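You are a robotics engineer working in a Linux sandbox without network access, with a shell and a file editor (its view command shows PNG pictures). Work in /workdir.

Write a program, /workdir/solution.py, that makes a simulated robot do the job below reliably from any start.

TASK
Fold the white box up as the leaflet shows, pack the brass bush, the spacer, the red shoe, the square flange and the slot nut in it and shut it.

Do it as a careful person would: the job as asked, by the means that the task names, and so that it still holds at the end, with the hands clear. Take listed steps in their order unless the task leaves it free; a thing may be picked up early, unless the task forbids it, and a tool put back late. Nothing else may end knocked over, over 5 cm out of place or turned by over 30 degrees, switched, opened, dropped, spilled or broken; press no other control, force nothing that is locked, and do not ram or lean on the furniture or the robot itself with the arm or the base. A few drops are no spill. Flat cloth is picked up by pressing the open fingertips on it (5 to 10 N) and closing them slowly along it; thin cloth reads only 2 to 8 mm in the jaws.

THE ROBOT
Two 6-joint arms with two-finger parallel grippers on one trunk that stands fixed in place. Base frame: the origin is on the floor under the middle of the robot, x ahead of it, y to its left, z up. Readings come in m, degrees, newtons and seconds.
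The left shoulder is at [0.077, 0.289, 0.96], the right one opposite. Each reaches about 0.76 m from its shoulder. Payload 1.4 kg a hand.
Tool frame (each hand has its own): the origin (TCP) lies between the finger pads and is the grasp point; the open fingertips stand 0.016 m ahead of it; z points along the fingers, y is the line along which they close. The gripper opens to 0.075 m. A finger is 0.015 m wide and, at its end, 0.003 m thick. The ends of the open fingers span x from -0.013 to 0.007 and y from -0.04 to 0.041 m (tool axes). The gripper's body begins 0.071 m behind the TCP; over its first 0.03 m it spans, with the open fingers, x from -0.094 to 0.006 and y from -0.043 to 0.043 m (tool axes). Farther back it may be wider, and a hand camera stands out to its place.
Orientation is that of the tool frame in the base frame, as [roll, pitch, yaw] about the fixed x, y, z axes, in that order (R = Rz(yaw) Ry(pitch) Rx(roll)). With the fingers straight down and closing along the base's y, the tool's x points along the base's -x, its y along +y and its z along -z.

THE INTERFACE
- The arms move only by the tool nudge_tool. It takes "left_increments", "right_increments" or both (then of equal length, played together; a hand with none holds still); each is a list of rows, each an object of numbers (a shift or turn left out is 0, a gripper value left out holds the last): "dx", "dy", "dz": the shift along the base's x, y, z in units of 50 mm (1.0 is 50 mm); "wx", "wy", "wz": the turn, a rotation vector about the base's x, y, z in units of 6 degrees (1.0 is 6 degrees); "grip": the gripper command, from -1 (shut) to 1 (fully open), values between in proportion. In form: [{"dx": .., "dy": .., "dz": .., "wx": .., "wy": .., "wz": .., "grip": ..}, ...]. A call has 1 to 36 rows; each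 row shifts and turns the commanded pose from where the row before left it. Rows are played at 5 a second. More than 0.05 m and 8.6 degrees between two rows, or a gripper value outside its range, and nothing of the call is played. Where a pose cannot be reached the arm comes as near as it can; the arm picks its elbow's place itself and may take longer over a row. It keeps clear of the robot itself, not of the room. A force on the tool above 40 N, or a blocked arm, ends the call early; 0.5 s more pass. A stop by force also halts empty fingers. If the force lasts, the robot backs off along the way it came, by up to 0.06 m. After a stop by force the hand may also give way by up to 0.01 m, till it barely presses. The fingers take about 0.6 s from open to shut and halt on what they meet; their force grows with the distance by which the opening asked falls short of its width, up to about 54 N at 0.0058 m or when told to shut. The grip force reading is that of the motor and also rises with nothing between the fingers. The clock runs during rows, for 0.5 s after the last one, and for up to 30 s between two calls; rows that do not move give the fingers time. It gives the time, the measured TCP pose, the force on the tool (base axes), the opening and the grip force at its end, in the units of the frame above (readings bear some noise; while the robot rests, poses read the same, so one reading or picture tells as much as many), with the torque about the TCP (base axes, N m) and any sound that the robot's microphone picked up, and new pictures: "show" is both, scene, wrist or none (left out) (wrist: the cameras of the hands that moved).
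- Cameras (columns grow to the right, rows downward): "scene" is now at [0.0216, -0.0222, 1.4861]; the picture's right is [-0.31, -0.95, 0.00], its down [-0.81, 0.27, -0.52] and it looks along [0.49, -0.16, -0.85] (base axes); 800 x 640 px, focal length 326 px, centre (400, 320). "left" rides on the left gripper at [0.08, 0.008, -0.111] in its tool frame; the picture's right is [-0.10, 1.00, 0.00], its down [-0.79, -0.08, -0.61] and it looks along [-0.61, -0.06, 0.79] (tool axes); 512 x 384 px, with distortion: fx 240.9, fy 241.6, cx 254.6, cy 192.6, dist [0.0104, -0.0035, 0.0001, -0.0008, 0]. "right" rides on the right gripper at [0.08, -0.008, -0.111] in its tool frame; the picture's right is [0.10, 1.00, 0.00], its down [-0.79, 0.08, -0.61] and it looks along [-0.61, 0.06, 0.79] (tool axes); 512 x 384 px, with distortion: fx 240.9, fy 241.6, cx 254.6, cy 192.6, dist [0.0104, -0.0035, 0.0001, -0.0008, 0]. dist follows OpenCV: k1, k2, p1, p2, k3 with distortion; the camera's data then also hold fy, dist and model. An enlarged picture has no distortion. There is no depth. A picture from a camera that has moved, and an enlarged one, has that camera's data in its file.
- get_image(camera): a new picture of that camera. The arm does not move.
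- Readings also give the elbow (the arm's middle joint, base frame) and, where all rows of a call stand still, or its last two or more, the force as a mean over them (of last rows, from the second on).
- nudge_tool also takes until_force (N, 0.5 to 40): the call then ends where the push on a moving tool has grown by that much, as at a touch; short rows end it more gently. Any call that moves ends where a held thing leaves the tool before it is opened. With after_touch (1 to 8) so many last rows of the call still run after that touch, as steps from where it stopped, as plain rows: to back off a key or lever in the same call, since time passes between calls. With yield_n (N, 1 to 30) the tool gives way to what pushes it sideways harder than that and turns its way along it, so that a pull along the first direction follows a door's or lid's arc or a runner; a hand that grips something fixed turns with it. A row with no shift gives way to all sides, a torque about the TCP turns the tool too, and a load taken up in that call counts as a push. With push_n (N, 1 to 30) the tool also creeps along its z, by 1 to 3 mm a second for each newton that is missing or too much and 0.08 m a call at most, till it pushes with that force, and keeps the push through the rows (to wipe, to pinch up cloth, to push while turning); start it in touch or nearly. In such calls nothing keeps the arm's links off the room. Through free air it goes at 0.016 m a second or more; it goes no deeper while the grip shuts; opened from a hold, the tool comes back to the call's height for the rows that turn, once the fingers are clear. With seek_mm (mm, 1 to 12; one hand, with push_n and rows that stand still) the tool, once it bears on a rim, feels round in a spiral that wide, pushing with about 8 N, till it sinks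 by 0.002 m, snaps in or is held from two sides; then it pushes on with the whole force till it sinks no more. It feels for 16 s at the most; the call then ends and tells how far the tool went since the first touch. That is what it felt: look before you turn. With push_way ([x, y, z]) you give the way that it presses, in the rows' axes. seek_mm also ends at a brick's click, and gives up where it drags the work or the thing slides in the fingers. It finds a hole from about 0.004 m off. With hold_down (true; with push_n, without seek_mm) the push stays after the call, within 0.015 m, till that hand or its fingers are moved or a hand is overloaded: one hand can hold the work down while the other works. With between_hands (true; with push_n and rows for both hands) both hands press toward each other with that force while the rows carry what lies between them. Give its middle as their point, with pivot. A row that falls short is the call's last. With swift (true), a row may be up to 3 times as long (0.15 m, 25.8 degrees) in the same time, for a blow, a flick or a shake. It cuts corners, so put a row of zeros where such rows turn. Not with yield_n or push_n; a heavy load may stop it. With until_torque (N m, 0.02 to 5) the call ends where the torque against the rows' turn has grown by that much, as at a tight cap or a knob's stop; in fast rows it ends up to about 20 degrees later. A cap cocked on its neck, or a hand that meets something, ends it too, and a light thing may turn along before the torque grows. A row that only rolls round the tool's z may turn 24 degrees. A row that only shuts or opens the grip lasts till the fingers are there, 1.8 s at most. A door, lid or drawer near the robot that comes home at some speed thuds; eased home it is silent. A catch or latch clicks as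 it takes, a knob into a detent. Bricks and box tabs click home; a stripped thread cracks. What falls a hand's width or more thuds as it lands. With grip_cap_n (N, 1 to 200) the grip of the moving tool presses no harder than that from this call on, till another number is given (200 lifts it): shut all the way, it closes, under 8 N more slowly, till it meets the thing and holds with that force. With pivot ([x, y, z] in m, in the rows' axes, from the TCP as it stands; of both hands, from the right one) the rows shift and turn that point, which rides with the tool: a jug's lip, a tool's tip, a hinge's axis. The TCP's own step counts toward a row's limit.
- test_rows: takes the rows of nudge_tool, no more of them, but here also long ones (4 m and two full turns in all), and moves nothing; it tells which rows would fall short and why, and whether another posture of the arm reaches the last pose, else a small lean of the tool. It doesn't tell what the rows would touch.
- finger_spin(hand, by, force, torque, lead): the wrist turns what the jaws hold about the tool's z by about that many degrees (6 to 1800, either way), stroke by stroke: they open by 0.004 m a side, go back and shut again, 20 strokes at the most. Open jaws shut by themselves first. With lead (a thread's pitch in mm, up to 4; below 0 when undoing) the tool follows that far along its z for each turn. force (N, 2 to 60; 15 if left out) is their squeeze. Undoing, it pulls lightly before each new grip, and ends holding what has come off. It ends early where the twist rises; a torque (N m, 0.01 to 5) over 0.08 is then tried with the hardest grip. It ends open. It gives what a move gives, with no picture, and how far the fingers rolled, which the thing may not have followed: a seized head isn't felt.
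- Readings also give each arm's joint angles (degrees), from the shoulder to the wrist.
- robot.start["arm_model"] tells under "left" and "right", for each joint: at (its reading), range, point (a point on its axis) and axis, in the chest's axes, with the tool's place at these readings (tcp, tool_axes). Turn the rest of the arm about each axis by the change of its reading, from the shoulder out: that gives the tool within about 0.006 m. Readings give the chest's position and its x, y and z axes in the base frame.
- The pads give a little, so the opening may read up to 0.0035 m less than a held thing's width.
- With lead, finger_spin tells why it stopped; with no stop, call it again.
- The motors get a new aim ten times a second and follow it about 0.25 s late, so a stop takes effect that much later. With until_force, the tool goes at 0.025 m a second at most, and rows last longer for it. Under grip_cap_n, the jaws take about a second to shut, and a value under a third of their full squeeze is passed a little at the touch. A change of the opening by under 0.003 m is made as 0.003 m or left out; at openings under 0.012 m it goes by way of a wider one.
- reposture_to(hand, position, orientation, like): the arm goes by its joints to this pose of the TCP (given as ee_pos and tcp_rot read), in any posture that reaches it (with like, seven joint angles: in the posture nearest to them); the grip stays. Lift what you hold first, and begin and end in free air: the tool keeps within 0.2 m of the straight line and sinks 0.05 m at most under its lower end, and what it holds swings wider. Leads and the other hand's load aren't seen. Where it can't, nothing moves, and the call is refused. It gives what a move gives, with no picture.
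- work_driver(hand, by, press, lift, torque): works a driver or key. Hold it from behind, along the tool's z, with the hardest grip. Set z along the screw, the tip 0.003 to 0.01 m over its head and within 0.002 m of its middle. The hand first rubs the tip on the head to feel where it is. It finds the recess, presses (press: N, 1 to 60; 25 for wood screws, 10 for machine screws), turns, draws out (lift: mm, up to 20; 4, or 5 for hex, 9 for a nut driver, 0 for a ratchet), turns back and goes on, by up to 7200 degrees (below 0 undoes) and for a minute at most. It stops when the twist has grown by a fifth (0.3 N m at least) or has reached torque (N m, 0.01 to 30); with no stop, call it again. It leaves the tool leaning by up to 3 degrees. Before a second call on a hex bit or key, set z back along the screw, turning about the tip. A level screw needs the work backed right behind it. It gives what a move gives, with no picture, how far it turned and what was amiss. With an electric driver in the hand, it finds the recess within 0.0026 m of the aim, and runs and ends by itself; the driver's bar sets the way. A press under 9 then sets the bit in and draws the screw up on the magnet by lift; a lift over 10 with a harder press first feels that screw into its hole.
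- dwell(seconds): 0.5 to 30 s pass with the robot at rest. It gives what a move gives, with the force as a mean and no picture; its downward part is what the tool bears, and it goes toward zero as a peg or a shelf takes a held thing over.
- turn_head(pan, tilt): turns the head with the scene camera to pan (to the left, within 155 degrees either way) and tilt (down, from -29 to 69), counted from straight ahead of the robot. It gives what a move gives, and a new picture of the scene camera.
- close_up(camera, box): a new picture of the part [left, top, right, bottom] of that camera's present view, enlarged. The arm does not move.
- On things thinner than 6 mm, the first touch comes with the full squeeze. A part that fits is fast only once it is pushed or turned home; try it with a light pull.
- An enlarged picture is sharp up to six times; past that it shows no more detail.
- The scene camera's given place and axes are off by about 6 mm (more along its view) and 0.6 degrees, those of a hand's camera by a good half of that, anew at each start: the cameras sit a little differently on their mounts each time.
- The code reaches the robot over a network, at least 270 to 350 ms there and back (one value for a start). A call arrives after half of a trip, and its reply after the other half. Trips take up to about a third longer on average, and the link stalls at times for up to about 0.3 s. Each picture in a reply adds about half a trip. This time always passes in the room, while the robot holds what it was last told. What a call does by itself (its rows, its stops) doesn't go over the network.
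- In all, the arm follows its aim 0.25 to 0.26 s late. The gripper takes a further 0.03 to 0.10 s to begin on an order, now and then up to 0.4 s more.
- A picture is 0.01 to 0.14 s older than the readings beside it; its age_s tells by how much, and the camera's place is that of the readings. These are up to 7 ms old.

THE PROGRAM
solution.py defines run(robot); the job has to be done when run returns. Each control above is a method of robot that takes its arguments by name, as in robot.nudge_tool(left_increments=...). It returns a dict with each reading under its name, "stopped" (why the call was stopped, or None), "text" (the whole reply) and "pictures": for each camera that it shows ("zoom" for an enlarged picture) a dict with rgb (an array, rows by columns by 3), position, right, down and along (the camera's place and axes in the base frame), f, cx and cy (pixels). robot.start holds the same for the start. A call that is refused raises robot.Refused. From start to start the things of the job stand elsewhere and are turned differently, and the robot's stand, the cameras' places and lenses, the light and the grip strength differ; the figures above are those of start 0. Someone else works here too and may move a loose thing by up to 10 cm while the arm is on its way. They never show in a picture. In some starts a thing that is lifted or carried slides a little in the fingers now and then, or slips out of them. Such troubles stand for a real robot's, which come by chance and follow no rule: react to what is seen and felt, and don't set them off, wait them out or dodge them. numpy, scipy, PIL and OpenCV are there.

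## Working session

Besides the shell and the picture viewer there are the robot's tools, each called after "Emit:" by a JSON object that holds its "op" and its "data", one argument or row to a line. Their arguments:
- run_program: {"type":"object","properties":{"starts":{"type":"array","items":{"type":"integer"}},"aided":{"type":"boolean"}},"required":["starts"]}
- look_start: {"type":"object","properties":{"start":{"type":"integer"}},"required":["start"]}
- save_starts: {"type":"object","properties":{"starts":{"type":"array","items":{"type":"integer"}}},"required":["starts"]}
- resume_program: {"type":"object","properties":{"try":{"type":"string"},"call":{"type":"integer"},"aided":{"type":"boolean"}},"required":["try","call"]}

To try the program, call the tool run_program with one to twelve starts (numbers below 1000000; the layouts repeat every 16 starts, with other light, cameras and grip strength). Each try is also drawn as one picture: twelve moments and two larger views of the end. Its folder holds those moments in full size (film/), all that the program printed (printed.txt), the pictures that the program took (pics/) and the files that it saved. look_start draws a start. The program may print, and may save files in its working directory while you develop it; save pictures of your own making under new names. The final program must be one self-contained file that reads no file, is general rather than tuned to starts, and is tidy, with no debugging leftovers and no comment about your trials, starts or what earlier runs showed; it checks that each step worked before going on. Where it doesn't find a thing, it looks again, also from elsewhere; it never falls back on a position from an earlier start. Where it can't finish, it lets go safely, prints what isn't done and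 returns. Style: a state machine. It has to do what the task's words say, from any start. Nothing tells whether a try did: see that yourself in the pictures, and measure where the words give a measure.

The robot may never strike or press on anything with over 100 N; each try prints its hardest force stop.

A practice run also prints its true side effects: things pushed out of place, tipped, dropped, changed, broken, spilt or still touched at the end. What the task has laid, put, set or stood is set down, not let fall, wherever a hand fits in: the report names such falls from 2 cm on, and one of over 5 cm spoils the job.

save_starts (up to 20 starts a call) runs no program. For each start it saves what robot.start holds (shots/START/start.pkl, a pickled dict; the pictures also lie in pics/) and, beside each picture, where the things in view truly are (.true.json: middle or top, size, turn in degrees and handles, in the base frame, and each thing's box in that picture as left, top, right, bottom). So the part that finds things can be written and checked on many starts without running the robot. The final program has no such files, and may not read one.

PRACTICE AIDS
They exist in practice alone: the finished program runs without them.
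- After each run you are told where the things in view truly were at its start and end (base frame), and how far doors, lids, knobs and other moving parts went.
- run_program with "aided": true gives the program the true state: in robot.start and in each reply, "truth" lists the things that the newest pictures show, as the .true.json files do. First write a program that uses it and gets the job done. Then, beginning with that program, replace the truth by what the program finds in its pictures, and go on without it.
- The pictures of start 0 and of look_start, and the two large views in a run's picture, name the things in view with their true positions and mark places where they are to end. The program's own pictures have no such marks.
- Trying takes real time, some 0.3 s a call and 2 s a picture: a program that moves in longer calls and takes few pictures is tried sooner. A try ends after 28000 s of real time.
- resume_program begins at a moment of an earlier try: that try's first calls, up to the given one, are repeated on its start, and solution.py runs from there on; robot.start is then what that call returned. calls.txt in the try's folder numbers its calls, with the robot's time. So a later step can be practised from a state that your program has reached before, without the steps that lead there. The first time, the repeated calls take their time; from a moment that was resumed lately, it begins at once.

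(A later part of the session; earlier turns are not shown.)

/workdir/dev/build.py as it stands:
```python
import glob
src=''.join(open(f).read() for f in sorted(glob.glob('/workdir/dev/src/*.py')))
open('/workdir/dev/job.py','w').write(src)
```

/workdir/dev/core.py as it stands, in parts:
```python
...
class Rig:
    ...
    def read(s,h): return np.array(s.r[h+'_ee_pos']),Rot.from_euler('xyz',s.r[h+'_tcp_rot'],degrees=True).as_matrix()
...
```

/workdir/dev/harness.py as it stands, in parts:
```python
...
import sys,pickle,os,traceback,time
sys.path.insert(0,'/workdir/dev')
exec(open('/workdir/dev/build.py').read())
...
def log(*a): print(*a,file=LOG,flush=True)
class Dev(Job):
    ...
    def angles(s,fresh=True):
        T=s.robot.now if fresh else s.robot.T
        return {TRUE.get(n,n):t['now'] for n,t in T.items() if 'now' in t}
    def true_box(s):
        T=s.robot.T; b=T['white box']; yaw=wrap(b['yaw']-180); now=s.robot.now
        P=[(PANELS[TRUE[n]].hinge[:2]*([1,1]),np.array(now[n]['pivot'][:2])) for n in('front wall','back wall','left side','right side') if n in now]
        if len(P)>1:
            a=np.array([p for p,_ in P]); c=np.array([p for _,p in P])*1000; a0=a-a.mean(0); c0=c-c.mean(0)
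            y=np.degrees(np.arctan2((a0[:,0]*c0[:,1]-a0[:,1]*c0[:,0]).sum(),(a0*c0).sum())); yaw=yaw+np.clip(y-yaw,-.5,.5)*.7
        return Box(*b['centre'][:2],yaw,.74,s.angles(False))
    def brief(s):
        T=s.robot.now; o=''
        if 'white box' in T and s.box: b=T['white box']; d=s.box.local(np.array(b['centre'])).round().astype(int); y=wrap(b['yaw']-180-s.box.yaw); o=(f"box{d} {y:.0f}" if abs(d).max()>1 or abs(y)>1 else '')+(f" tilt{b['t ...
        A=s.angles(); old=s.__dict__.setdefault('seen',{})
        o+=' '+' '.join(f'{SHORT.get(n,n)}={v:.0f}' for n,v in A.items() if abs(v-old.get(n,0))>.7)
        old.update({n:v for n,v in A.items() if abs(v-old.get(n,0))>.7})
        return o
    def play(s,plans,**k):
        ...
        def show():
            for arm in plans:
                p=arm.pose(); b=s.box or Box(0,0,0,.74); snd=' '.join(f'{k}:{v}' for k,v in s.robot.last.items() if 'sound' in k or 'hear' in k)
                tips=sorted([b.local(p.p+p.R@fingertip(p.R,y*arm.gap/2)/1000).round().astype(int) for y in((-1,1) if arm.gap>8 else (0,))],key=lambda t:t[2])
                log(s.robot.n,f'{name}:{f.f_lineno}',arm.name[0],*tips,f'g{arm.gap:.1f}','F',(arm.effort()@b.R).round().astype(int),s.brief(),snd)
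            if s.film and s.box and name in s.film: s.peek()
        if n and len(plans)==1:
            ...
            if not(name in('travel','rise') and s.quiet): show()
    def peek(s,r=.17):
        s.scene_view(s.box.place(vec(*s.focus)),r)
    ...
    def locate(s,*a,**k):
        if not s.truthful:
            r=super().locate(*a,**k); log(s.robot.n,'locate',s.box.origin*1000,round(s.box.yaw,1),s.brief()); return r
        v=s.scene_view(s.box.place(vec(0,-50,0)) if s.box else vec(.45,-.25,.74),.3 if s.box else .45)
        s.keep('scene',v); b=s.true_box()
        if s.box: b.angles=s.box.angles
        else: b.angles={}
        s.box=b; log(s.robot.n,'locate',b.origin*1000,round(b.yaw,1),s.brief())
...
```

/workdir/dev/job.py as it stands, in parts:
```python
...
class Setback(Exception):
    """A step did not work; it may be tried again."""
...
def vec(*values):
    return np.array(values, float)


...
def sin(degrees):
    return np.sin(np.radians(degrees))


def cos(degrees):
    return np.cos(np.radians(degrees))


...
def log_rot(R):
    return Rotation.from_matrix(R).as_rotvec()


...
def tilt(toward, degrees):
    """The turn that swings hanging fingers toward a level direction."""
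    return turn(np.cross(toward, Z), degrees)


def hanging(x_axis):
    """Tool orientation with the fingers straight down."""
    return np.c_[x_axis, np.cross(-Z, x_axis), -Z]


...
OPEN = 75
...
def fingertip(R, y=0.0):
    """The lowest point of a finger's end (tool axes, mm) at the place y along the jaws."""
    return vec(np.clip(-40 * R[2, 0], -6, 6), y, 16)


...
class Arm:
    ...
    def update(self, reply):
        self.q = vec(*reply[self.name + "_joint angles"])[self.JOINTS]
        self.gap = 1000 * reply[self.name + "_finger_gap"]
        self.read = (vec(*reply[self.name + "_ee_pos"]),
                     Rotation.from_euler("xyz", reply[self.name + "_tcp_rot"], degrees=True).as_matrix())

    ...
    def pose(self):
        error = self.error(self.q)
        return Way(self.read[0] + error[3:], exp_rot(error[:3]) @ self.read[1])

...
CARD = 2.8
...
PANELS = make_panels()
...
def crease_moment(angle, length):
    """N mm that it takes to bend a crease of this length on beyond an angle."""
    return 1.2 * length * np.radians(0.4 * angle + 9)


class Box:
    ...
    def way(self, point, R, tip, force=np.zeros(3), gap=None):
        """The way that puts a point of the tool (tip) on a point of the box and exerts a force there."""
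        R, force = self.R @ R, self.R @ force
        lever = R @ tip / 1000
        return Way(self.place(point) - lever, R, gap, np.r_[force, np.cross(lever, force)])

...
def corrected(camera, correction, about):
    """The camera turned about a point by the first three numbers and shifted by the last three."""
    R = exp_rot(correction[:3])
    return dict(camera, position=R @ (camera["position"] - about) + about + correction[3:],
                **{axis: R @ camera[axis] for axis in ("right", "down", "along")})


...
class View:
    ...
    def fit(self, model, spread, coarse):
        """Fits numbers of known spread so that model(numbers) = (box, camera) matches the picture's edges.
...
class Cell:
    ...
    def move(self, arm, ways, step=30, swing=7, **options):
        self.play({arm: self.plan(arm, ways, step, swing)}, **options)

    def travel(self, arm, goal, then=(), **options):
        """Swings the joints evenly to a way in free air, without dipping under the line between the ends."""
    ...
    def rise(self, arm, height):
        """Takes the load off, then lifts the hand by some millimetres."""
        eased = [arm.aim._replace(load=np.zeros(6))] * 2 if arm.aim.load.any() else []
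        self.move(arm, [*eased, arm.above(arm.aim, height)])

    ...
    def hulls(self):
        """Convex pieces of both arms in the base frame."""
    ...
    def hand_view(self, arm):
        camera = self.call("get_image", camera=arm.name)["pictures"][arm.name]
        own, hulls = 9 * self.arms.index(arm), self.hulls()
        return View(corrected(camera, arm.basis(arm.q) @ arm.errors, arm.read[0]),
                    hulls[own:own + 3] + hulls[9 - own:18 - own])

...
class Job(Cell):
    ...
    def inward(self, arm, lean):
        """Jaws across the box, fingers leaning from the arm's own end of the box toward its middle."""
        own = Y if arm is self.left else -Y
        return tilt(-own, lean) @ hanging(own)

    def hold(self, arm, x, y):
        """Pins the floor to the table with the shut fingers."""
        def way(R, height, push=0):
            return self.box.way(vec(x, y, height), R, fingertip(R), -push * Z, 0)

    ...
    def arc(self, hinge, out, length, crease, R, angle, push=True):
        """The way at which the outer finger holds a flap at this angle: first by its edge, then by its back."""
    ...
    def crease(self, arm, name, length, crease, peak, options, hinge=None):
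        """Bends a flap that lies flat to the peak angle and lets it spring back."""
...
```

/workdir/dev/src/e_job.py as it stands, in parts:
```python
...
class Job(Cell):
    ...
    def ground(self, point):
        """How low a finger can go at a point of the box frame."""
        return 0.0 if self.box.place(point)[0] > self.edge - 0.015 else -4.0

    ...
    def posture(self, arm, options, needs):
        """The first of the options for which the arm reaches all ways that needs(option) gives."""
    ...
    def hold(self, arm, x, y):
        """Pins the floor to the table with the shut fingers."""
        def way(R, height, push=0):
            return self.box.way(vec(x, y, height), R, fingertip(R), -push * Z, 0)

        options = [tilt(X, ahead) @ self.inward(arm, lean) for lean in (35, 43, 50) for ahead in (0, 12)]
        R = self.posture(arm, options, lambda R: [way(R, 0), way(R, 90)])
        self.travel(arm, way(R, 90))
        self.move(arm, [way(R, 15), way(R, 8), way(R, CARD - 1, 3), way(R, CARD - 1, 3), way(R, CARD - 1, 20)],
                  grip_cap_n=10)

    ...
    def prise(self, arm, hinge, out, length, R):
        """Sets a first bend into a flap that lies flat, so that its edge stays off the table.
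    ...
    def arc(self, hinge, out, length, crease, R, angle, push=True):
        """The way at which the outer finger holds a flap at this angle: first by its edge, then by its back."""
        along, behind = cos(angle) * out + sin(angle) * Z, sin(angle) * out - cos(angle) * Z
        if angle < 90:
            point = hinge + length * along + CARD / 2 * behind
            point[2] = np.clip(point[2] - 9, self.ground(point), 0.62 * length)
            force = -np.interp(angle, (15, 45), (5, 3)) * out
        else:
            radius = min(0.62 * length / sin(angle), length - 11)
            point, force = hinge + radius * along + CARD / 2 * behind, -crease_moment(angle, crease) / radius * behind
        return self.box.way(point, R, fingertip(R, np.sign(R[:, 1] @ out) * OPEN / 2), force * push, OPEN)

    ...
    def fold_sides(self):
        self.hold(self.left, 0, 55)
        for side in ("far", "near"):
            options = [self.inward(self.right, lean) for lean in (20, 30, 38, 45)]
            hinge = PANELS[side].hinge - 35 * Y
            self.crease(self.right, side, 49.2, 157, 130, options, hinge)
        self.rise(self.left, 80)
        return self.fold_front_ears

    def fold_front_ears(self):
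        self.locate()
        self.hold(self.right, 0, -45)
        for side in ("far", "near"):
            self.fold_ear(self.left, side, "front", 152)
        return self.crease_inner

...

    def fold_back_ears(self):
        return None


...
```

View /workdir/tmp/l.png

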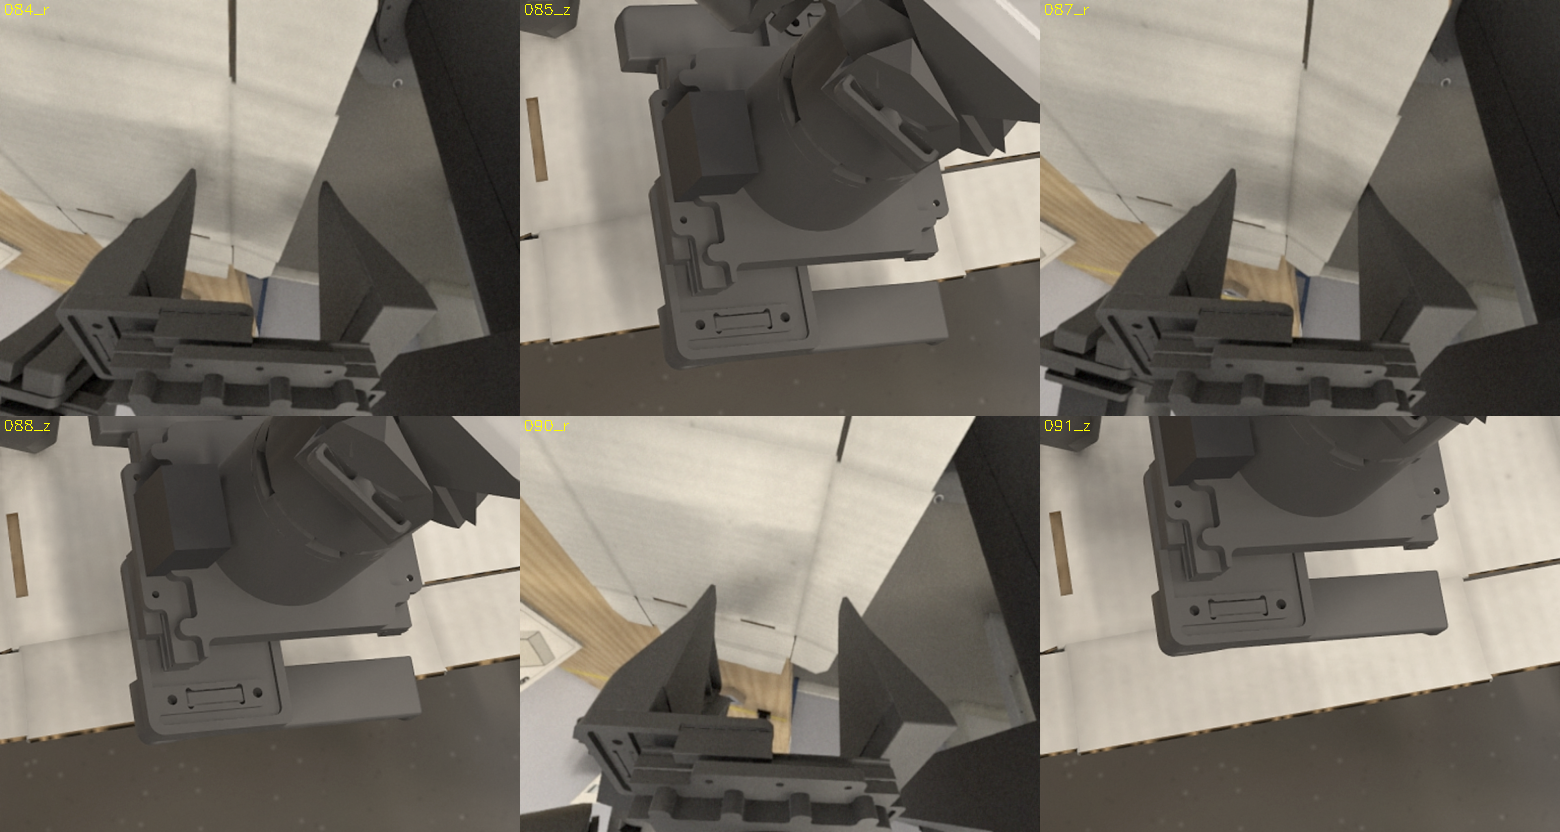

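```bash
cd /workdir/dev && cat > ../solution.py <<'E'
import sys; sys.path.insert(0,'/workdir/dev')
import harness
from harness import *
class T(Dev):
    def fold_sides(s):
        log(s.right.range.T)
        s.hold(s.left,0,55)
        options = [s.inward(s.right, lean) for lean in (20, 30, 38, 45)]
        s.crease(s.right,'near',49.2,157,130,options,PANELS['near'].hinge-35*Y)
    def err(s,arm):
        v=s.hand_view(arm); h=arm.pose(); b=s.true_box(); tip=h.p+h.R@fingertip(h.R,37.5)/1000
        x,i,m=v.fit(lambda n:(b,corrected(v.camera,n,h.p+h.R@[0,0,.016])),np.repeat([.03,.008],3),False)
        log('   err',np.degrees(x[:3]),x[3:]*1000,round(m,2),'sd',1000*np.sqrt(np.diag(np.linalg.inv(i)))[3:],'q',arm.q,'lag',(arm.command[0]-arm.read[0])*1000,np.degrees(log_rot(arm.command[1]@arm.read[1].T)),s.robot.last['right_ft_force'])
    def sweep(s,arm,hinge,out,length,crease,R,angles):
        tip, start = fingertip(R, np.sign(R[:, 1] @ out) * OPEN / 2), hinge * (1, 1, 0) + (length + 6) * out
        s.move(arm, [s.box.way(start + height * Z, R, tip, gap=OPEN) for height in (20, 20)]); s.err(arm)
        s.move(arm, [s.box.way(start + height * Z, R, tip, gap=OPEN) for height in (6, -4, -4)]); s.err(arm)
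        for a in angles[:7]:
            s.move(arm, [s.arc(hinge, out, length, crease, R, a)], step=15); s.err(arm)
        raise Setback('x')
def run(robot): harness.run(robot,resume=('026_start12',54),cls=T)
E
```

```text
(no output)
```

Emit:
{"op": "resume_program", "data": {
  "try": "026_start12",
  "call": 54,
  "aided": true
}}

```text
start 12: the program ran to its end; ended at 183 s after 26 calls; force stops 0; side effects: sample box is still touched; picture: runs/028_start12/film.png
truly, at the start (base frame, m): white box middle [0.477, -0.137, 0.741], turned 165.0 degrees; brass bush middle [0.665, 0.299, 0.75], turned 50.0 degrees; white box inside top [0.476, -0.139, 0.743], turned 165.0 degrees; spacer middle [0.622, 0.19, 0.748], turned -124.0 degrees; red shoe middle [0.548, 0.212, 0.749], turned 56.0 degrees; square flange middle [0.462, 0.211, 0.748], turned -67.0 degrees; slot nut middle [0.403, 0.3, 0.75], turned 87.0 degrees; white box right side middle [0.369, -0.108, 0.741], turned to -0.0 degrees (shut 90.0, open 0.0); white box right front ear middle [0.397, -0.004, 0.741], turned to -0.0 degrees (shut 90.0, open 0.0); white box right back ear middle [0.342, -0.21, 0.741], turned to 0.0 degrees (shut 90.0, open 0.0); white box front wall middle [0.504, -0.034, 0.741], turned to -0.0 degrees (shut 90.0, open 0.0); white box back wall middle [0.449, -0.24, 0.741], turned to -0.0 degrees (shut 90.0, open 0.0); white box wall top middle [0.512, -0.007, 0.741], turned to -0.0 degrees (shut 90.0, open 0.0); white box inner wall middle [0.519, 0.019, 0.741], turned to -0.0 degrees (shut 90.0, open 0.0); white box right lid wing middle [0.325, -0.314, 0.741], turned to 0.0 degrees (shut 90.0, open 0.0); black collet nut middle [0.439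, 0.459, 0.752], turned 0.0 degrees
truly, at the end (base frame, m): white box middle [0.42, -0.112, 0.741], turned 174.0 degrees; brass bush middle [0.665, 0.299, 0.75], turned 50.0 degrees; white box inside top [0.42, -0.113, 0.743], turned 174.0 degrees; spacer middle [0.622, 0.19, 0.748], turned -124.0 degrees; red shoe middle [0.548, 0.212, 0.749], turned 56.0 degrees; square flange middle [0.462, 0.211, 0.748], turned -67.0 degrees; slot nut middle [0.403, 0.3, 0.75], turned 87.0 degrees; white box front wall middle [0.432, -0.006, 0.742], turned to 0.1 degrees (shut 90.0, open 0.0); white box wall top middle [0.435, 0.022, 0.742], turned to 0.0 degrees (shut 90.0, open 0.0); white box right side middle [0.31, -0.099, 0.746], turned to 11.6 degrees (shut 90.0, open 0.0); white box inner wall middle [0.438, 0.049, 0.742], turned to 0.0 degrees (shut 90.0, open 0.0); white box right back ear middle [0.298, -0.204, 0.747], turned to 0.4 degrees (shut 90.0, open 0.0); white box back wall middle [0.408, -0.217, 0.741], turned to 0.0 degrees (shut 90.0, open 0.0); white box right front ear middle [0.322, 0.008, 0.746], turned to -0.1 degrees (shut 90.0, open 0.0); white box left front ear middle [0.543, -0.017, 0.742], turned to 0.0 degrees (shut 90.0, open 0.0); white box left side middle [0.531, -0.124, 0.742], turned to 0.3 degrees (shut 90.0, open 0.0)
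truly, parts that move: white box right side turns from 90 (shut) to 0 (open) degrees: -0 at the start, -0 to 33 on the way, 11.6 at the end; white box right front ear turns from 90 (shut) to 0 (open) degrees: -0 at the start, -0.1 to -0 on the way, -0.1 at the end; white box right back ear turns from 90 (shut) to 0 (open) degrees: 0 at the start, 0 to 0.4 on the way, 0.4 at the end; white box front wall turns from 90 (shut) to 0 (open) degrees: -0 at the start, -0 to 0.1 on the way, 0.1 at the end; white box back wall turns from 90 (shut) to 0 (open) degrees: -0 at the start, -0 to 0.1 on the way, 0 at the end; white box wall top turns from 90 (shut) to 0 (open) degrees: -0 at the start, -0 to -0 on the way, 0 at the end; white box inner wall turns from 90 (shut) to 0 (open) degrees: -0 at the start, -0 to -0 on the way, 0 at the end; white box right lid wing turns from 90 (shut) to 0 (open) degrees: 0 at the start, 0 to 0 on the way, 0 at the end
SETBACK x
```

```bash
cd /workdir && cut -c1-400 runs/028_start12/log.txt
```

```text
== fold_sides 54 141.0
[[-148.  -88.    2.  -88.    2. -118.]
 [ 173.  118.  175.   88.  178.  118.]]
56 hold:612 l [-3 61 -3] g0.0 F [  0   0 -17]   
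58 prise:672 r [-153  -42   -3] [-87 -42  -2] g66.8 F [ -2   2 -27]   
59 prise:674 r [-139  -42   -4] [-86 -42  -2] g53.2 F [ -3   1 -20]   
60 prise:678 r [-86 -40   1] [-125  -39   23] g44.4 F [  3   0 -14]  near=33 
61 prise:680 r [-82 -38  14] [-141  -38   47] g67.2 F [3 0 3]  near=9 
62 sweep:16 r [-142  -35   22] [-68 -35  32] g75.2 F [ 2  2 -9]   
   err [-0.3  0.1 -0.1] [-0.2  2.1  0.8] 0.99 sd [0.2 0.9 0.9] q [ 36.1  14.  138.8   7.5  81.  -47.5] lag [ 0.2 -0.3 -1.5] [ 0.3 -0.2 -0.1] [1.2, -0.7, 0.1]
64 sweep:17 r [-143  -35   -1] [-68 -35   9] g75.2 F [  5   3 -19]   
   err [-0.2  0.  -0.2] [-0.1  1.8  0.9] 0.98 sd [0.2 1.1 1. ] q [ 36.2  18.5 140.6   0.9  80.9 -47.4] lag [ 1.  -0.4 -3.1] [ 0.1 -0.1 -0. ] [-0.7, -0.1, 1.8]
66 sweep:19 r [-131  -33   -2] [-57 -33  11] g75.2 F [  8   2 -14]  near=7 
   err [-0.   0.4  0.2] [-2.7  2.4  0.3] 0.98 sd [0.3 1.  0.9] q [ 35.3  19.4 139.6   0.   81.4 -48.4] lag [16.2  1.7  2.1] [ 0.1 -3.7  0.3] [-6.3, -0.3, 1.5]
68 sweep:19 r [-131  -33    1] [-56 -33  13] g75.2 F [ 6  1 -6]  near=10 
   err [-0.1  0.4  0.1] [-2.6  2.6 -0. ] 0.98 sd [0.3 1.  0.9] q [ 35.2  19.1 139.2   1.   81.2 -48.6] lag [15.8  1.5  3.5] [ 0.  -4.   0.3] [-4.3, 0.7, -1.4]
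70 sweep:19 r [-129  -33   10] [-55 -34  22] g75.2 F [ 4  0 -2]  near=21 
   err [-0.1  0.4  0.1] [-2.8  2.4  0.4] 0.99 sd [0.3 0.9 0.8] q [ 34.9  17.3 138.4   3.5  81.2 -48.6] lag [14.6  1.2  3.9] [ 0.  -3.5  0.5] [-2.4, 0.4, -3.8]
72 sweep:19 r [-126  -34   19] [-52 -34  31] g75.2 F [ 4  1 -3]  near=30 
   err [-0.1  0.4  0.1] [-2.5  2.7  0.6] 0.99 sd [0.3 0.9 0.8] q [ 34.4  16.2 136.5   7.3  80.9 -49.4] lag [13.3  0.7  3.2] [ 0.4 -3.2  0.2] [-3.7, -0.1, -2.7]
74 sweep:19 r [-115  -33   29] [-41 -33  42] g75.2 F [ 3  1 -7]  near=12 
   err [-0.2  0.1  0.2] [-1.4  2.1  0.3] 0.99 sd [0.3 0.8 0.6] q [ 33.3  15.1 135.    8.9  81.1 -50.3] lag [5.5 0.4 0.2] [ 0.1 -1.2  0.4] [-0.5, 0.4, -1.3]
76 sweep:19 r [-101  -32   34] [-27 -32  48] g75.2 F [ 2  1 -8]   
   err [-0.2 -0.1  0.2] [-0.9  2.   1.1] 0.98 sd [0.4 1.  0.6] q [ 32.2  15.2 133.4   9.1  81.4 -51.6] lag [ 0.3 -0.1 -2. ] [-0.   0.3  0.5] [-1.8, -2.0, 0.9]
78 sweep:19 r [-91 -31  34] [-17 -31  49] g75.2 F [ 2  1 -8]   
   err [-0.2 -0.3  0.1] [-1.2  3.3  0.4] 1.0 sd [0.4 0.8 0.5] q [ 31.3  16.7 131.3   9.9  81.2 -52.5] lag [-0.4 -1.1 -2.4] [0.  0.4 0.5] [-2.9, -0.7, 1.2]
SETBACK x
end {'front': 0.1, 'top': 0.0, 'near': 11.6, 'inner': 0.0, 'near back ear': 0.4, 'back': 0.0, 'near front ear': -0.1, 'far front ear': 0.0, 'far': 0.3}
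```

```bash
cd /workdir/dev && python - <<'E'
s=open('src/e_job.py').read()
s=s.replace("point[2] = np.clip(point[2] - 9, self.ground(point), 0.62 * length)","point[2] = np.clip(point[2] - 13, self.ground(point), 0.58 * length)")
s=s.replace("force = -np.interp(angle, (15, 45), (5, 3)) * out","force = -np.interp(angle, (45, 80), (6, 4.5)) * out")
s=s.replace("point, force = hinge + radius * along + CARD / 2 * behind, -crease_moment(angle, crease) / radius * behind",
"point = hinge + radius * along + CARD / 2 * behind\n            force = -(crease_moment(angle, crease) / radius + 1) * behind")
s=s.replace("radius = min(0.62 * length","radius = min(0.58 * length")
open('src/e_job.py','w').write(s)
E
cat > ../solution.py <<'E'
import sys; sys.path.insert(0,'/workdir/dev')
import harness
def run(robot): harness.run(robot,resume=('026_start12',54),stop='fold_back_ears',film=('roll_front',),fine={'roll_front':3},focus=(0,80,20))
E
```

```text
(no output)
```

Emit:
{"op": "resume_program", "data": {
  "try": "026_start12",
  "call": 54,
  "aided": true
}}

```text
start 12: the program ran to its end; ended at 287 s after 74 calls; force stops 0; side effects: sample box is still touched; picture: runs/029_start12/film.png
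truly, at the start (base frame, m): white box middle [0.477, -0.137, 0.741], turned 165.0 degrees; brass bush middle [0.665, 0.299, 0.75], turned 50.0 degrees; white box inside top [0.476, -0.139, 0.743], turned 165.0 degrees; spacer middle [0.622, 0.19, 0.748], turned -124.0 degrees; red shoe middle [0.548, 0.212, 0.749], turned 56.0 degrees; square flange middle [0.462, 0.211, 0.748], turned -67.0 degrees; slot nut middle [0.403, 0.3, 0.75], turned 87.0 degrees; white box right side middle [0.369, -0.108, 0.741], turned to -0.0 degrees (shut 90.0, open 0.0); white box right front ear middle [0.397, -0.004, 0.741], turned to -0.0 degrees (shut 90.0, open 0.0); white box right back ear middle [0.342, -0.21, 0.741], turned to 0.0 degrees (shut 90.0, open 0.0); white box front wall middle [0.504, -0.034, 0.741], turned to -0.0 degrees (shut 90.0, open 0.0); white box back wall middle [0.449, -0.24, 0.741], turned to -0.0 degrees (shut 90.0, open 0.0); white box wall top middle [0.512, -0.007, 0.741], turned to -0.0 degrees (shut 90.0, open 0.0); white box inner wall middle [0.519, 0.019, 0.741], turned to -0.0 degrees (shut 90.0, open 0.0); white box right lid wing middle [0.325, -0.314, 0.741], turned to 0.0 degrees (shut 90.0, open 0.0); black collet nut middle [0.439, 0.459, 0.752], turned 0.0 degrees
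truly, at the end (base frame, m): white box middle [0.428, -0.115, 0.741], turned 176.0 degrees; brass bush middle [0.665, 0.299, 0.75], turned 50.0 degrees; white box inside top [0.428, -0.117, 0.743], turned 176.0 degrees; spacer middle [0.622, 0.19, 0.748], turned -124.0 degrees; red shoe middle [0.548, 0.212, 0.749], turned 56.0 degrees; square flange middle [0.462, 0.211, 0.748], turned -67.0 degrees; white box back wall middle [0.42, -0.221, 0.741], turned to 0.2 degrees (shut 90.0, open 0.0); white box inner wall middle [0.437, 0.023, 0.767], turned to 83.2 degrees (shut 90.0, open 0.0); white box front wall middle [0.435, -0.009, 0.742], turned to 1.2 degrees (shut 90.0, open 0.0); white box left front ear middle [0.51, -0.039, 0.778], turned to 82.3 degrees (shut 90.0, open 0.0); white box wall top middle [0.437, 0.019, 0.743], turned to 2.0 degrees (shut 90.0, open 0.0); white box left side middle [0.528, -0.122, 0.762], turned to 54.6 degrees (shut 90.0, open 0.0); white box left back ear middle [0.521, -0.228, 0.761], turned to 0.2 degrees (shut 90.0, open 0.0); white box right back ear middle [0.31, -0.213, 0.747], turned to 0.4 degrees (shut 90.0, open 0.0); white box right side middle [0.317, -0.107, 0.746], turned to 11.7 degrees (shut 90.0, open 0.0); white box right front ear middle [0.325, 0.0, 0.746], turned to -0.1 degrees (shut 90.0, open 0.0)
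truly, parts that move: white box right side turns from 90 (shut) to 0 (open) degrees: -0 at the start, -0 to 32.2 on the way, 11.7 at the end; white box right front ear turns from 90 (shut) to 0 (open) degrees: -0 at the start, -0.1 to -0 on the way, -0.1 at the end; white box right back ear turns from 90 (shut) to 0 (open) degrees: 0 at the start, 0 to 0.4 on the way, 0.4 at the end; white box front wall turns from 90 (shut) to 0 (open) degrees: -0 at the start, -0.3 to 11.3 on the way, 1.2 at the end; white box back wall turns from 90 (shut) to 0 (open) degrees: -0 at the start, -0 to 0.2 on the way, 0.2 at the end; white box wall top turns from 90 (shut) to 0 (open) degrees: -0 at the start, -0 to 13.9 on the way, 2 at the end; white box inner wall turns from 90 (shut) to 0 (open) degrees: -0 at the start, -0 to 154.8 on the way, 83.2 at the end; white box right lid wing turns from 90 (shut) to 0 (open) degrees: 0 at the start, 0 to 0 on the way, 0 at the end
```

```bash
cd /workdir && cut -c1-300 runs/029_start12/log.txt | grep -v prise; cat dev/sheet.py
```

```text
== fold_sides 54 141.0
56 hold:612 l [-3 61 -3] g0.0 F [  0   0 -17]   
62 sweep:702 r [142 -35   5] [ 68 -35  15] g75.2 F [ 0  1 -6]   
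63 sweep:703 r [ 69 -35  29] [ -6 -35  38] g75.2 F [-7 -1  2] box[-2  0  1] -1 far=114 
64 crease:718 r [120 -36  35] [ 45 -36  45] g75.2 F [ 0  1 -6] box[-2  0  1] -1 far=58 
71 sweep:702 r [-141  -34   -1] [-67 -34   9] g75.2 F [  4   3 -16] box[-2 -1  1] -1  
72 sweep:703 r [-43 -34  34] [ 30 -34  51] g75.2 F [ 3  2 -9] box[ 9 -2  1] 3 near=12 
73 crease:718 r [-121  -36   34] [-46 -35  44] g75.2 F [  4   2 -14] box[ 9 -2  1] 3  
== fold_front_ears 75 198.3
76 locate [ 428. -114.  740.] -4.0  
78 hold:612 r [ -5 -51  -1] g0.0 F [  1   2 -21]   
80 fold_ear:741 l [70 57 38] [139  56  38] g69.6 F [0 1 1]  fF=121 far=54 
81 fold_ear:744 l [84 46 28] [108  46  29] g24.4 F [-2  0  0]  fF=155 far=66 
82 fold_ear:745 l [66 91 37] [136  92  37] g70.0 F [0 1 3]  fF=83 far=55 
85 fold_ear:741 l [-143   57   37] [-73  57  37] g70.0 F [ 1 -2 -4]   
86 fold_ear:744 l [-100   44   27] [-75  44  28] g24.4 F [0 0 0]   
87 fold_ear:745 l [-136   92   38] [-66  92  38] g69.6 F [ 0 -1  0]   
== crease_inner 88 228.5
89 locate [ 428. -114.  740.] -4.0  
95 sweep:702 l [  0 191   1] [  1 117  11] g75.2 F [ 0 -1 -2]   
96 sweep:703 l [  1 103   7] [ 0 29 18] g74.8 F [ 0 -3 -8]  inner=155 top=14 
97 crease:718 l [  0 150  29] [ 0 75 38] g75.2 F [ 0 -1  0]  inner=83 top=3 
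== roll_front 98 254.4
99 locate [ 428. -114.  740.] -3.9  
101 roll_front:817 l [  1 147   6] [ 1 81 43] g75.2 F [ 0 -1 -1]   
103 roll_front:817 l [  0 147   0] [ 0 81 38] g75.2 F [ 0 -1 -1]   
105 roll_front:818 l [  0 131   3] [ 0 67 43] g75.2 F [ 1 -9 -3]  inner=92 top=1 
107 roll_front:818 l [  0 129  15] [ 1 67 58] g75.2 F [-2 -5  6]  top=4 front=11 
109 roll_front:818 l [  0 110  25] [ 0 52 72] g75.2 F [ 0 -9  2]  inner=125 front=8 top=8 
111 roll_front:818 l [-1 78 48] [ -2  26 102] g75.2 F [ 0 -3 -1]  inner=83 front=1 top=2 
113 roll_front:820 l [ 0 75 51] [ 0 39 90] g53.6 F [ 0 -2 -2]   
115 roll_front:821 l [ 1 69 48] [ 1 33 72] g43.6 F [ 1 -2 -3]   
117 roll_front:821 l [ 2 67 38] [ 2 29 50] g39.6 F [ 0 -1 -2]   
119 roll_front:821 l [ 4 67 24] [ 4 31 26] g35.6 F [ 0  0 -2]   
121 roll_front:822 l [ 1 58 19] [ 0 76 19] g17.6 F [0 0 2]   
123 roll_front:823 l [ 0 78 18] g0.0 F [0 0 2]   
125 roll_front:824 l [ 0 64 18] [ 0 94 18] g30.0 F [0 0 2]   
== fold_back_ears 127 286.5
end {'back': 0.2, 'inner': 83.2, 'front': 1.2, 'far front ear': 82.3, 'top': 2.0, 'far': 54.6, 'far back ear': 0.2, 'near back ear': 0.4, 'near': 11.7}
#!/usr/bin/env python3
"usage: sheet.py run cols scale filter [from:to:step]  -> tmp/l.png"
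import sys,glob,cv2,numpy as np,os
run=sorted(glob.glob(f'/workdir/runs/{sys.argv[1]}*'))[-1]; cols=int(sys.argv[2]); W=int(sys.argv[3])
F=[f for f in sorted(glob.glob(run+'/pics/*.png')) if any(k in os.path.basename(f) for k in sys.argv[4].split(',')) and not os.path.basename(f).startswith('000')]
if len(sys.argv)>5:
    a=sys.argv[5]
    F=F[slice(*[int(x) if x else None for x in a.split(':')])] if ':' in a else [F[int(i)] for i in a.split(',')]
H=int(W*.8); I=[]
for f in F:
    im=cv2.resize(cv2.imread(f),(W,H),interpolation=cv2.INTER_AREA); im=(255*(im/255.)**0.8).astype('uint8')
    cv2.putText(im,os.path.basename(f)[:5],(3,14),0,.5,(0,255,255),1); I.append(im)
while len(I)%cols: I.append(I[0]*0)
cv2.imwrite('/workdir/tmp/l.png',np.vstack([np.hstack(I[i:i+cols]) for i in range(0,len(I),cols)]))
```

```bash
cd /workdir/dev && python - <<'E'
s=open('src/e_job.py').read()
s=s.replace("for lean in (35, 43, 50) for ahead","for lean in (43, 50, 35) for ahead")
s=s.replace("self.hold(self.left, 0, 55)","self.hold(self.left, 0, 68)").replace("PANELS[side].hinge - 35 * Y","PANELS[side].hinge - 45 * Y").replace("self.hold(self.right, 0, -45)","self.hold(self.right, 0, -60)")
open('src/e_job.py','w').write(s)
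h=open('harness.py').read()
h=h.replace("    def peek(","""    def apart(s):
        H=s.hulls(); axes=np.vstack([np.eye(3),s.left.pose().R.T,s.right.pose().R.T]).T
        return 1000*min(np.maximum((a@axes).min(0)-(b@axes).max(0),(b@axes).min(0)-(a@axes).max(0)).max() for a in H[:5] for b in H[9:14])
    def peek(""")
h=h.replace("s.brief(),snd)\n            if s.film","s.brief(),snd,f'APART {s.apart():.0f}'*int(s.apart()<20))\n            if s.film")
open('harness.py','w').write(h)
E
python fake.py "[(.415,-.12,2)]"; grep APART ../tmp/log.txt
cat > ../solution.py <<'E'
import sys; sys.path.insert(0,'/workdir/dev')
import harness
from harness import *
class T(Dev):
    def crease_inner(self):
        self.locate(); self.fine={'sweep':1}
        options = [tilt(X, lean) @ hanging(-X) for lean in (15, 22, 30, 38)]
        self.crease(self.left, "top", 53, 167, 172, options)
def run(robot): harness.run(robot,resume=('026_start12',54),cls=T)
E
```

```text
 hold left [0] 56; crease right [1] 16; crease right [0] 29; hold right [0] 32; fold_ear left [0] 34; fold_ear left [0] 44; crease left [0] 37; roll_front left [0] 21;
15
== fold_back_ears 70 129.6
(0.415, -0.12, 2)
```

Emit:
{"op": "resume_program", "data": {
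  "try": "026_start12",
  "call": 54,
  "aided": true
}}

```text
start 12: the program ran to its end; ended at 282 s after 71 calls; force stops 0; side effects: sample box is still touched; picture: runs/030_start12/film.png
truly, at the start (base frame, m): white box middle [0.477, -0.137, 0.741], turned 165.0 degrees; brass bush middle [0.665, 0.299, 0.75], turned 50.0 degrees; white box inside top [0.476, -0.139, 0.743], turned 165.0 degrees; spacer middle [0.622, 0.19, 0.748], turned -124.0 degrees; red shoe middle [0.548, 0.212, 0.749], turned 56.0 degrees; square flange middle [0.462, 0.211, 0.748], turned -67.0 degrees; slot nut middle [0.403, 0.3, 0.75], turned 87.0 degrees; white box right side middle [0.369, -0.108, 0.741], turned to -0.0 degrees (shut 90.0, open 0.0); white box right front ear middle [0.397, -0.004, 0.741], turned to -0.0 degrees (shut 90.0, open 0.0); white box right back ear middle [0.342, -0.21, 0.741], turned to 0.0 degrees (shut 90.0, open 0.0); white box front wall middle [0.504, -0.034, 0.741], turned to -0.0 degrees (shut 90.0, open 0.0); white box back wall middle [0.449, -0.24, 0.741], turned to -0.0 degrees (shut 90.0, open 0.0); white box wall top middle [0.512, -0.007, 0.741], turned to -0.0 degrees (shut 90.0, open 0.0); white box inner wall middle [0.519, 0.019, 0.741], turned to -0.0 degrees (shut 90.0, open 0.0); white box right lid wing middle [0.325, -0.314, 0.741], turned to 0.0 degrees (shut 90.0, open 0.0); black collet nut middle [0.439, 0.459, 0.752], turned 0.0 degrees
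truly, at the end (base frame, m): white box middle [0.433, -0.116, 0.741], turned 174.0 degrees; brass bush middle [0.665, 0.299, 0.75], turned 50.0 degrees; white box inside top [0.432, -0.118, 0.743], turned 174.0 degrees; spacer middle [0.622, 0.19, 0.748], turned -124.0 degrees; red shoe middle [0.548, 0.212, 0.749], turned 56.0 degrees; square flange middle [0.462, 0.211, 0.748], turned -67.0 degrees; slot nut middle [0.403, 0.3, 0.75], turned 87.0 degrees; white box back wall middle [0.422, -0.222, 0.741], turned to 0.2 degrees (shut 90.0, open 0.0); white box inner wall middle [0.446, 0.019, 0.766], turned to 87.6 degrees (shut 90.0, open 0.0); white box front wall middle [0.443, -0.01, 0.741], turned to -0.0 degrees (shut 90.0, open 0.0); white box left front ear middle [0.52, -0.04, 0.779], turned to 78.9 degrees (shut 90.0, open 0.0); white box wall top middle [0.446, 0.017, 0.742], turned to 6.6 degrees (shut 90.0, open 0.0); white box right back ear middle [0.317, -0.211, 0.756], turned to 0.4 degrees (shut 90.0, open 0.0); white box left back ear middle [0.524, -0.231, 0.761], turned to 0.2 degrees (shut 90.0, open 0.0); white box right side middle [0.327, -0.106, 0.756], turned to 36.6 degrees (shut 90.0, open 0.0); white box left side middle [0.534, -0.126, 0.761], turned to 51.6 degrees (shut 90.0, open 0.0)
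truly, parts that move: white box right side turns from 90 (shut) to 0 (open) degrees: -0 at the start, -0 to 94.5 on the way, 36.6 at the end; white box right front ear turns from 90 (shut) to 0 (open) degrees: -0 at the start, -1.4 to -0 on the way, -1.3 at the end; white box right back ear turns from 90 (shut) to 0 (open) degrees: 0 at the start, 0 to 0.4 on the way, 0.4 at the end; white box front wall turns from 90 (shut) to 0 (open) degrees: -0 at the start, -0.3 to 7.3 on the way, -0 at the end; white box back wall turns from 90 (shut) to 0 (open) degrees: -0 at the start, -0.2 to 0.2 on the way, 0.2 at the end; white box wall top turns from 90 (shut) to 0 (open) degrees: -0 at the start, -0 to 18.3 on the way, 6.6 at the end; white box inner wall turns from 90 (shut) to 0 (open) degrees: -0 at the start, -0 to 154.6 on the way, 87.6 at the end; white box right lid wing turns from 90 (shut) to 0 (open) degrees: 0 at the start, 0 to 0 on the way, 0 at the end
```

```bash
cd /workdir && cut -c1-300 runs/030_start12/log.txt | awk '/== crease_inner/{f=1} f||!/prise/'
```

```text
== fold_sides 54 141.0
56 hold:612 l [-4 73 -4] g0.0 F [  0   0 -18]    
62 sweep:702 r [140 -45   3] [ 66 -45  13] g74.4 F [ 0  0 -2]    
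63 sweep:703 r [ 64 -46  27] [-11 -46  37] g75.2 F [-6  0  4] box[-4 -1  1] -2 far=122  APART 13
64 crease:718 r [118 -46  33] [ 44 -45  43] g74.4 F [ 0  0 -1] box[-4 -1  2] -2 far=63  APART 18
71 sweep:702 r [-142  -44   -2] [-67 -44   8] g75.2 F [  3   2 -12] box[-2 -2  1] -2   
72 sweep:703 r [-69 -50  31] [  5 -50  40] g75.2 F [ 7  1 -6] box[11 -3  1] 3 front=1 near=94  APART 16
73 crease:718 r [-122  -45   33] [-47 -45  44] g75.2 F [  4   2 -13] box[11 -3  2] 3 near=48  APART 12
== fold_front_ears 75 199.1
76 locate [ 430. -115.  740.] -3.9 box[0 0 2] -0 
78 hold:612 r [ -4 -64  -1] g0.0 F [  1   1 -20]    
80 fold_ear:741 l [70 57 37] [139  57  49] g69.6 F [0 0 1]  fF=124 far=58  
81 fold_ear:744 l [93 50 31] [116  50  37] g24.4 F [-3 -3 -3]  fF=150 far=51  
82 fold_ear:745 l [64 92 36] [133  93  47] g70.0 F [0 1 3]  fF=84 far=52  
85 fold_ear:741 l [-142   57   37] [-73  57  38] g69.6 F [ 0 -2 -3] box[ 3 -1  1] -2 nF=-1 near=46  
86 fold_ear:744 l [-95  51  22] [-119   51   24] g24.4 F [ 5 -2 -2] box[ 3 -1  1] -2 near=33  
87 fold_ear:745 l [-135   92   37] [-65  92  38] g69.6 F [0 0 1] box[ 3 -1  1] -2 near=37  
== crease_inner 88 230.2
89 locate [ 433. -116.  740.] -5.6  
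91 prise:672 l [ -5 197  -6] [ -5 127  -5] g69.6 F [  0   4 -19]  front=-0 fF=79  
92 prise:674 l [ -5 185  -6] [ -5 129  -5] g56.8 F [  0   4 -19]  top=1  
93 prise:678 l [ -3 128  -1] [ -3 170  22] g48.8 F [  0  -3 -14]  inner=22 top=12  
94 prise:680 l [  0 124  11] [  0 185  46] g70.8 F [-1 -3  4]  inner=5 top=2  
95 sweep:702 l [  0 119  12] [ -1 188  40] g74.8 F [ 0 -2  5]    
96 sweep:702 l [  0 118  15] [  0 189  37] g74.8 F [ 0 -1  3]    
97 sweep:702 l [  0 117  19] [  0 190  33] g74.8 F [ 0 -1  1]    
98 sweep:702 l [  1 117  21] [  0 192  27] g74.8 F [ 0 -1  2]    
99 sweep:702 l [  0 192  23] [  0 117  25] g74.8 F [0 0 1]    
100 sweep:702 l [  0 191  18] [  0 117  28] g74.8 F [0 0 3]    
101 sweep:702 l [  0 191  18] [  0 117  28] g74.8 F [0 0 3]    
102 sweep:702 l [  1 191   8] [  1 117  18] g74.8 F [ 0 -1 -3]    
103 sweep:702 l [  1 191   1] [  1 116  11] g74.8 F [ 0 -1 -2]    
104 sweep:702 l [  1 191   1] [  1 116  11] g74.8 F [ 0 -1 -2]    
105 sweep:703 l [  1 179   2] [  1 105  15] g74.8 F [ 0 -1 -1]    
106 sweep:703 l [  1 177   1] [  0 103  14] g75.2 F [ 0 -5 -1]    
107 sweep:703 l [  1 177   1] [  1 103  14] g75.2 F [ 0 -5 -1]    
108 sweep:703 l [  1 177   5] [  1 102  17] g75.2 F [-1 -5  4]  inner=7  
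109 sweep:703 l [  1 175  15] [  1 100  26] g75.2 F [-1 -6  4]  inner=10 top=5 front=3  
110 sweep:703 l [  0 171  24] [ 0 97 34] g75.2 F [-1 -7  3]  inner=14 top=9 front=5  
111 sweep:703 l [  0 167  32] [ 0 92 41] g75.2 F [ 0 -8 -2]  inner=18 top=12 front=6  
112 sweep:703 l [  0 165  32] [ 0 91 39] g75.2 F [ -1 -10   0]  inner=20 top=14 front=5  
113 sweep:703 l [ -1 160  33] [-1 85 38] g75.2 F [  0 -11  -2]  inner=30 top=18 front=-0  
114 sweep:703 l [  1 134  36] [ 1 59 44] g75.2 F [ 0 -9 -5]  inner=66 front=3 top=16  
115 sweep:703 l [  1 117  33] [ 1 43 45] g75.2 F [ 0 -6 -2]  inner=99 front=2  
116 sweep:703 l [  1 109  32] [ 1 35 45] g75.2 F [ 0 -5 -2]  inner=111 front=6  
117 sweep:703 l [  1 104  31] [ 0 29 42] g75.2 F [ 0 -4 -1]  inner=120 front=7  
118 sweep:703 l [ 0 99 25] [ 0 25 36] g75.2 F [-1 -4  0]  inner=131 front=5 top=15  
119 sweep:703 l [ 0 95 18] [ 0 21 28] g75.2 F [-1 -4 -2]  inner=143 front=2 top=14  
120 sweep:703 l [ 0 94 10] [ 0 19 19] g75.2 F [-1 -3 -2]  front=-0 inner=154 top=15  
121 sweep:703 l [ 0 93  7] [ 0 19 17] g74.8 F [ 0 -3 -4]  top=18  
122 sweep:703 l [ 0 93  7] [ 0 19 17] g74.8 F [-1 -3 -4]    
123 crease:718 l [  0 144  31] [ 0 70 41] g74.8 F [0 0 3]  inner=88 top=7  
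end {'back': 0.2, 'inner': 87.6, 'front': -0.0, 'far front ear': 78.9, 'top': 6.6, 'near back ear': 0.4, 'far back ear': 0.2, 'near': 36.6, 'far': 51.6}
```

```bash
cd /workdir/dev && python - <<'E'
s=open('src/e_job.py').read()
s=s.replace("way(R, CARD - 1, 20)],","way(R, CARD - 1, 30)],")
s=s.replace("point[2] = np.clip(point[2] - 13, self.ground(point), 0.58 * length)","point[2] = np.clip(point[2] - 13, self.ground(point), 0.7 * length)")
s=s.replace("radius = min(0.58 * length / sin(angle), length - 11)","radius = min(0.7 * length / sin(angle), length - 11)")
s=s.replace("return self.crease_inner","return self.raise_front")
old=s[s.index('    def crease_inner('):s.index('    def fold_back_ears(')]
new='''    def raise_front(self):
        self.locate()
        arm, hinge = self.left, PANELS["front"].hinge

        def direction(angle):
            return cos(angle) * Y + sin(angle) * Z

        def way(base, front, flap, push=True, clear=0.0):
            R, behind = tilt(-Y, 35) @ base, direction(flap - 90)
            point = (hinge + 49.2 * direction(front) + 6.7 * direction(front + 10) + 35 * direction(flap)
                     + (CARD / 2 + clear + 10 * sin(max(55 - flap, 0))) * behind)
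            point[2] = max(point[2], 1.0)
            force = -push * crease_moment(flap - front, 167) / 35 * direction(max(flap, 50) - 90)
            return self.box.way(point, R, fingertip(R, np.sign(R[:, 1] @ Y) * OPEN / 2), force, OPEN)

        def start(base, height):
            R = tilt(-Y, 35) @ base
            return self.box.way(vec(0, 190, height), R, fingertip(R, np.sign(R[:, 1] @ Y) * OPEN / 2), gap=OPEN)

        path = ((0, 8), (0, 8), (5, 20), (15, 35), (25, 48), (35, 60), (48, 78), (60, 95), (75, 112), (88, 130), (92, 150),
                (92, 165), (92, 180), (90, 195), (86, 210), (82, 220))
        options = [tilt(X, lean) @ hanging(-X) for lean in (15, 22, 30, 38)]
        base = self.posture(arm, options, lambda R: [start(R, 0), *(way(R, *stage) for stage in path[::3])])
        self.prise(arm, PANELS["inner"].hinge - 3 * Y, Y, 49.3, base)
        self.move(arm, [start(base, height) for height in (25, 25, 8, 1, 1)])
        self.move(arm, [way(base, *stage) for stage in path], step=15, rest=1)
        self.move(arm, [way(base, *stage, False, 3) for stage in ((86, 200), (86, 180), (75, 160), (60, 135), (45, 110))])
        self.rise(arm, 30)
        return self.roll_front

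    def roll_front(self):
        self.locate()
        arm, hinge = self.left, PANELS["front"].hinge

        def way(base, slant, gap, height, y=83.5, push=4, jaws=None):
            R = tilt(-Y, slant) @ base
            return self.box.way(vec(0, y, height), R, fingertip(R, np.sign(R[:, 1] @ Y) * gap / 2), -push * Y,
                                gap if jaws is None else jaws)

        options = [tilt(X, lean) @ hanging(-X) for lean in (10, 18, 26, 34)]
        base = self.posture(arm, options, lambda R: [way(R, 45, OPEN, 25, 130), way(R, 45, OPEN, 44), way(R, 0, 10, 20), way(R, 0, 30, 80)])
        self.travel(arm, way(base, 45, OPEN, 80, 140, 0))
        self.move(arm, [way(base, 45, OPEN, height, y, push) for y, height, push in (
            (135, 30, 0), (115, 28, 2), (100, 32, 4), (88, 36, 4), (83.5, 36, 4))], step=15)
        self.move(arm, [way(base, 45, gap, 36) for gap in (66, 58, 50, 42)])
        self.move(arm, [way(base, *values) for values in ((35, 38, 35), (20, 34, 31), (10, 32, 26), (0, 30, 22))], swing=5)
        self.move(arm, [way(base, 0, gap, 20, push=2) for gap in (24, 18)])
        self.move(arm, [way(base, 0, 10, 20, 83, 0, 0)], rest=4, grip_cap_n=25)
        self.move(arm, [way(base, 0, 30, 20, 93, 0)], rest=2, grip_cap_n=200)
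        self.rise(arm, 60)
        self.box.angles.update(front=90, top=90, inner=90, far=90, near=90, **{"far front ear": 90, "near front ear": 90})
        return self.fold_back_ears

'''
s=s.replace(old,new)
open('src/e_job.py','w').write(s)
E
python fake.py "[(.415,-.12,2),(.43,-.115,-6)]"; grep APART ../tmp/log.txt
cat > ../solution.py <<'E'
import sys; sys.path.insert(0,'/workdir/dev')
import harness
from harness import *
def run(robot): harness.run(robot,resume=('026_start12',54),stop='fold_back_ears',fine={'raise_front':3,'roll_front':3},film=('roll_front',),focus=(0,70,30))
E
```

```text
 hold left [0] 56; crease right [1] 16; crease right [0] 29; hold right [0] 32; fold_ear left [0] 34; fold_ear left [0] 44; raise_front left [0] 58; roll_front left [0] 21;
15
== fold_back_ears 69 130.6
 hold left [0] 51; crease right [0] 14; crease right [0] 32; hold right [0] 44; fold_ear left [3] 31; fold_ear left [0] 51; raise_front left [0] 60; roll_front left [1] 33;
15
== fold_back_ears 69 131.8
(0.415, -0.12, 2)
(0.43, -0.115, -6)
```

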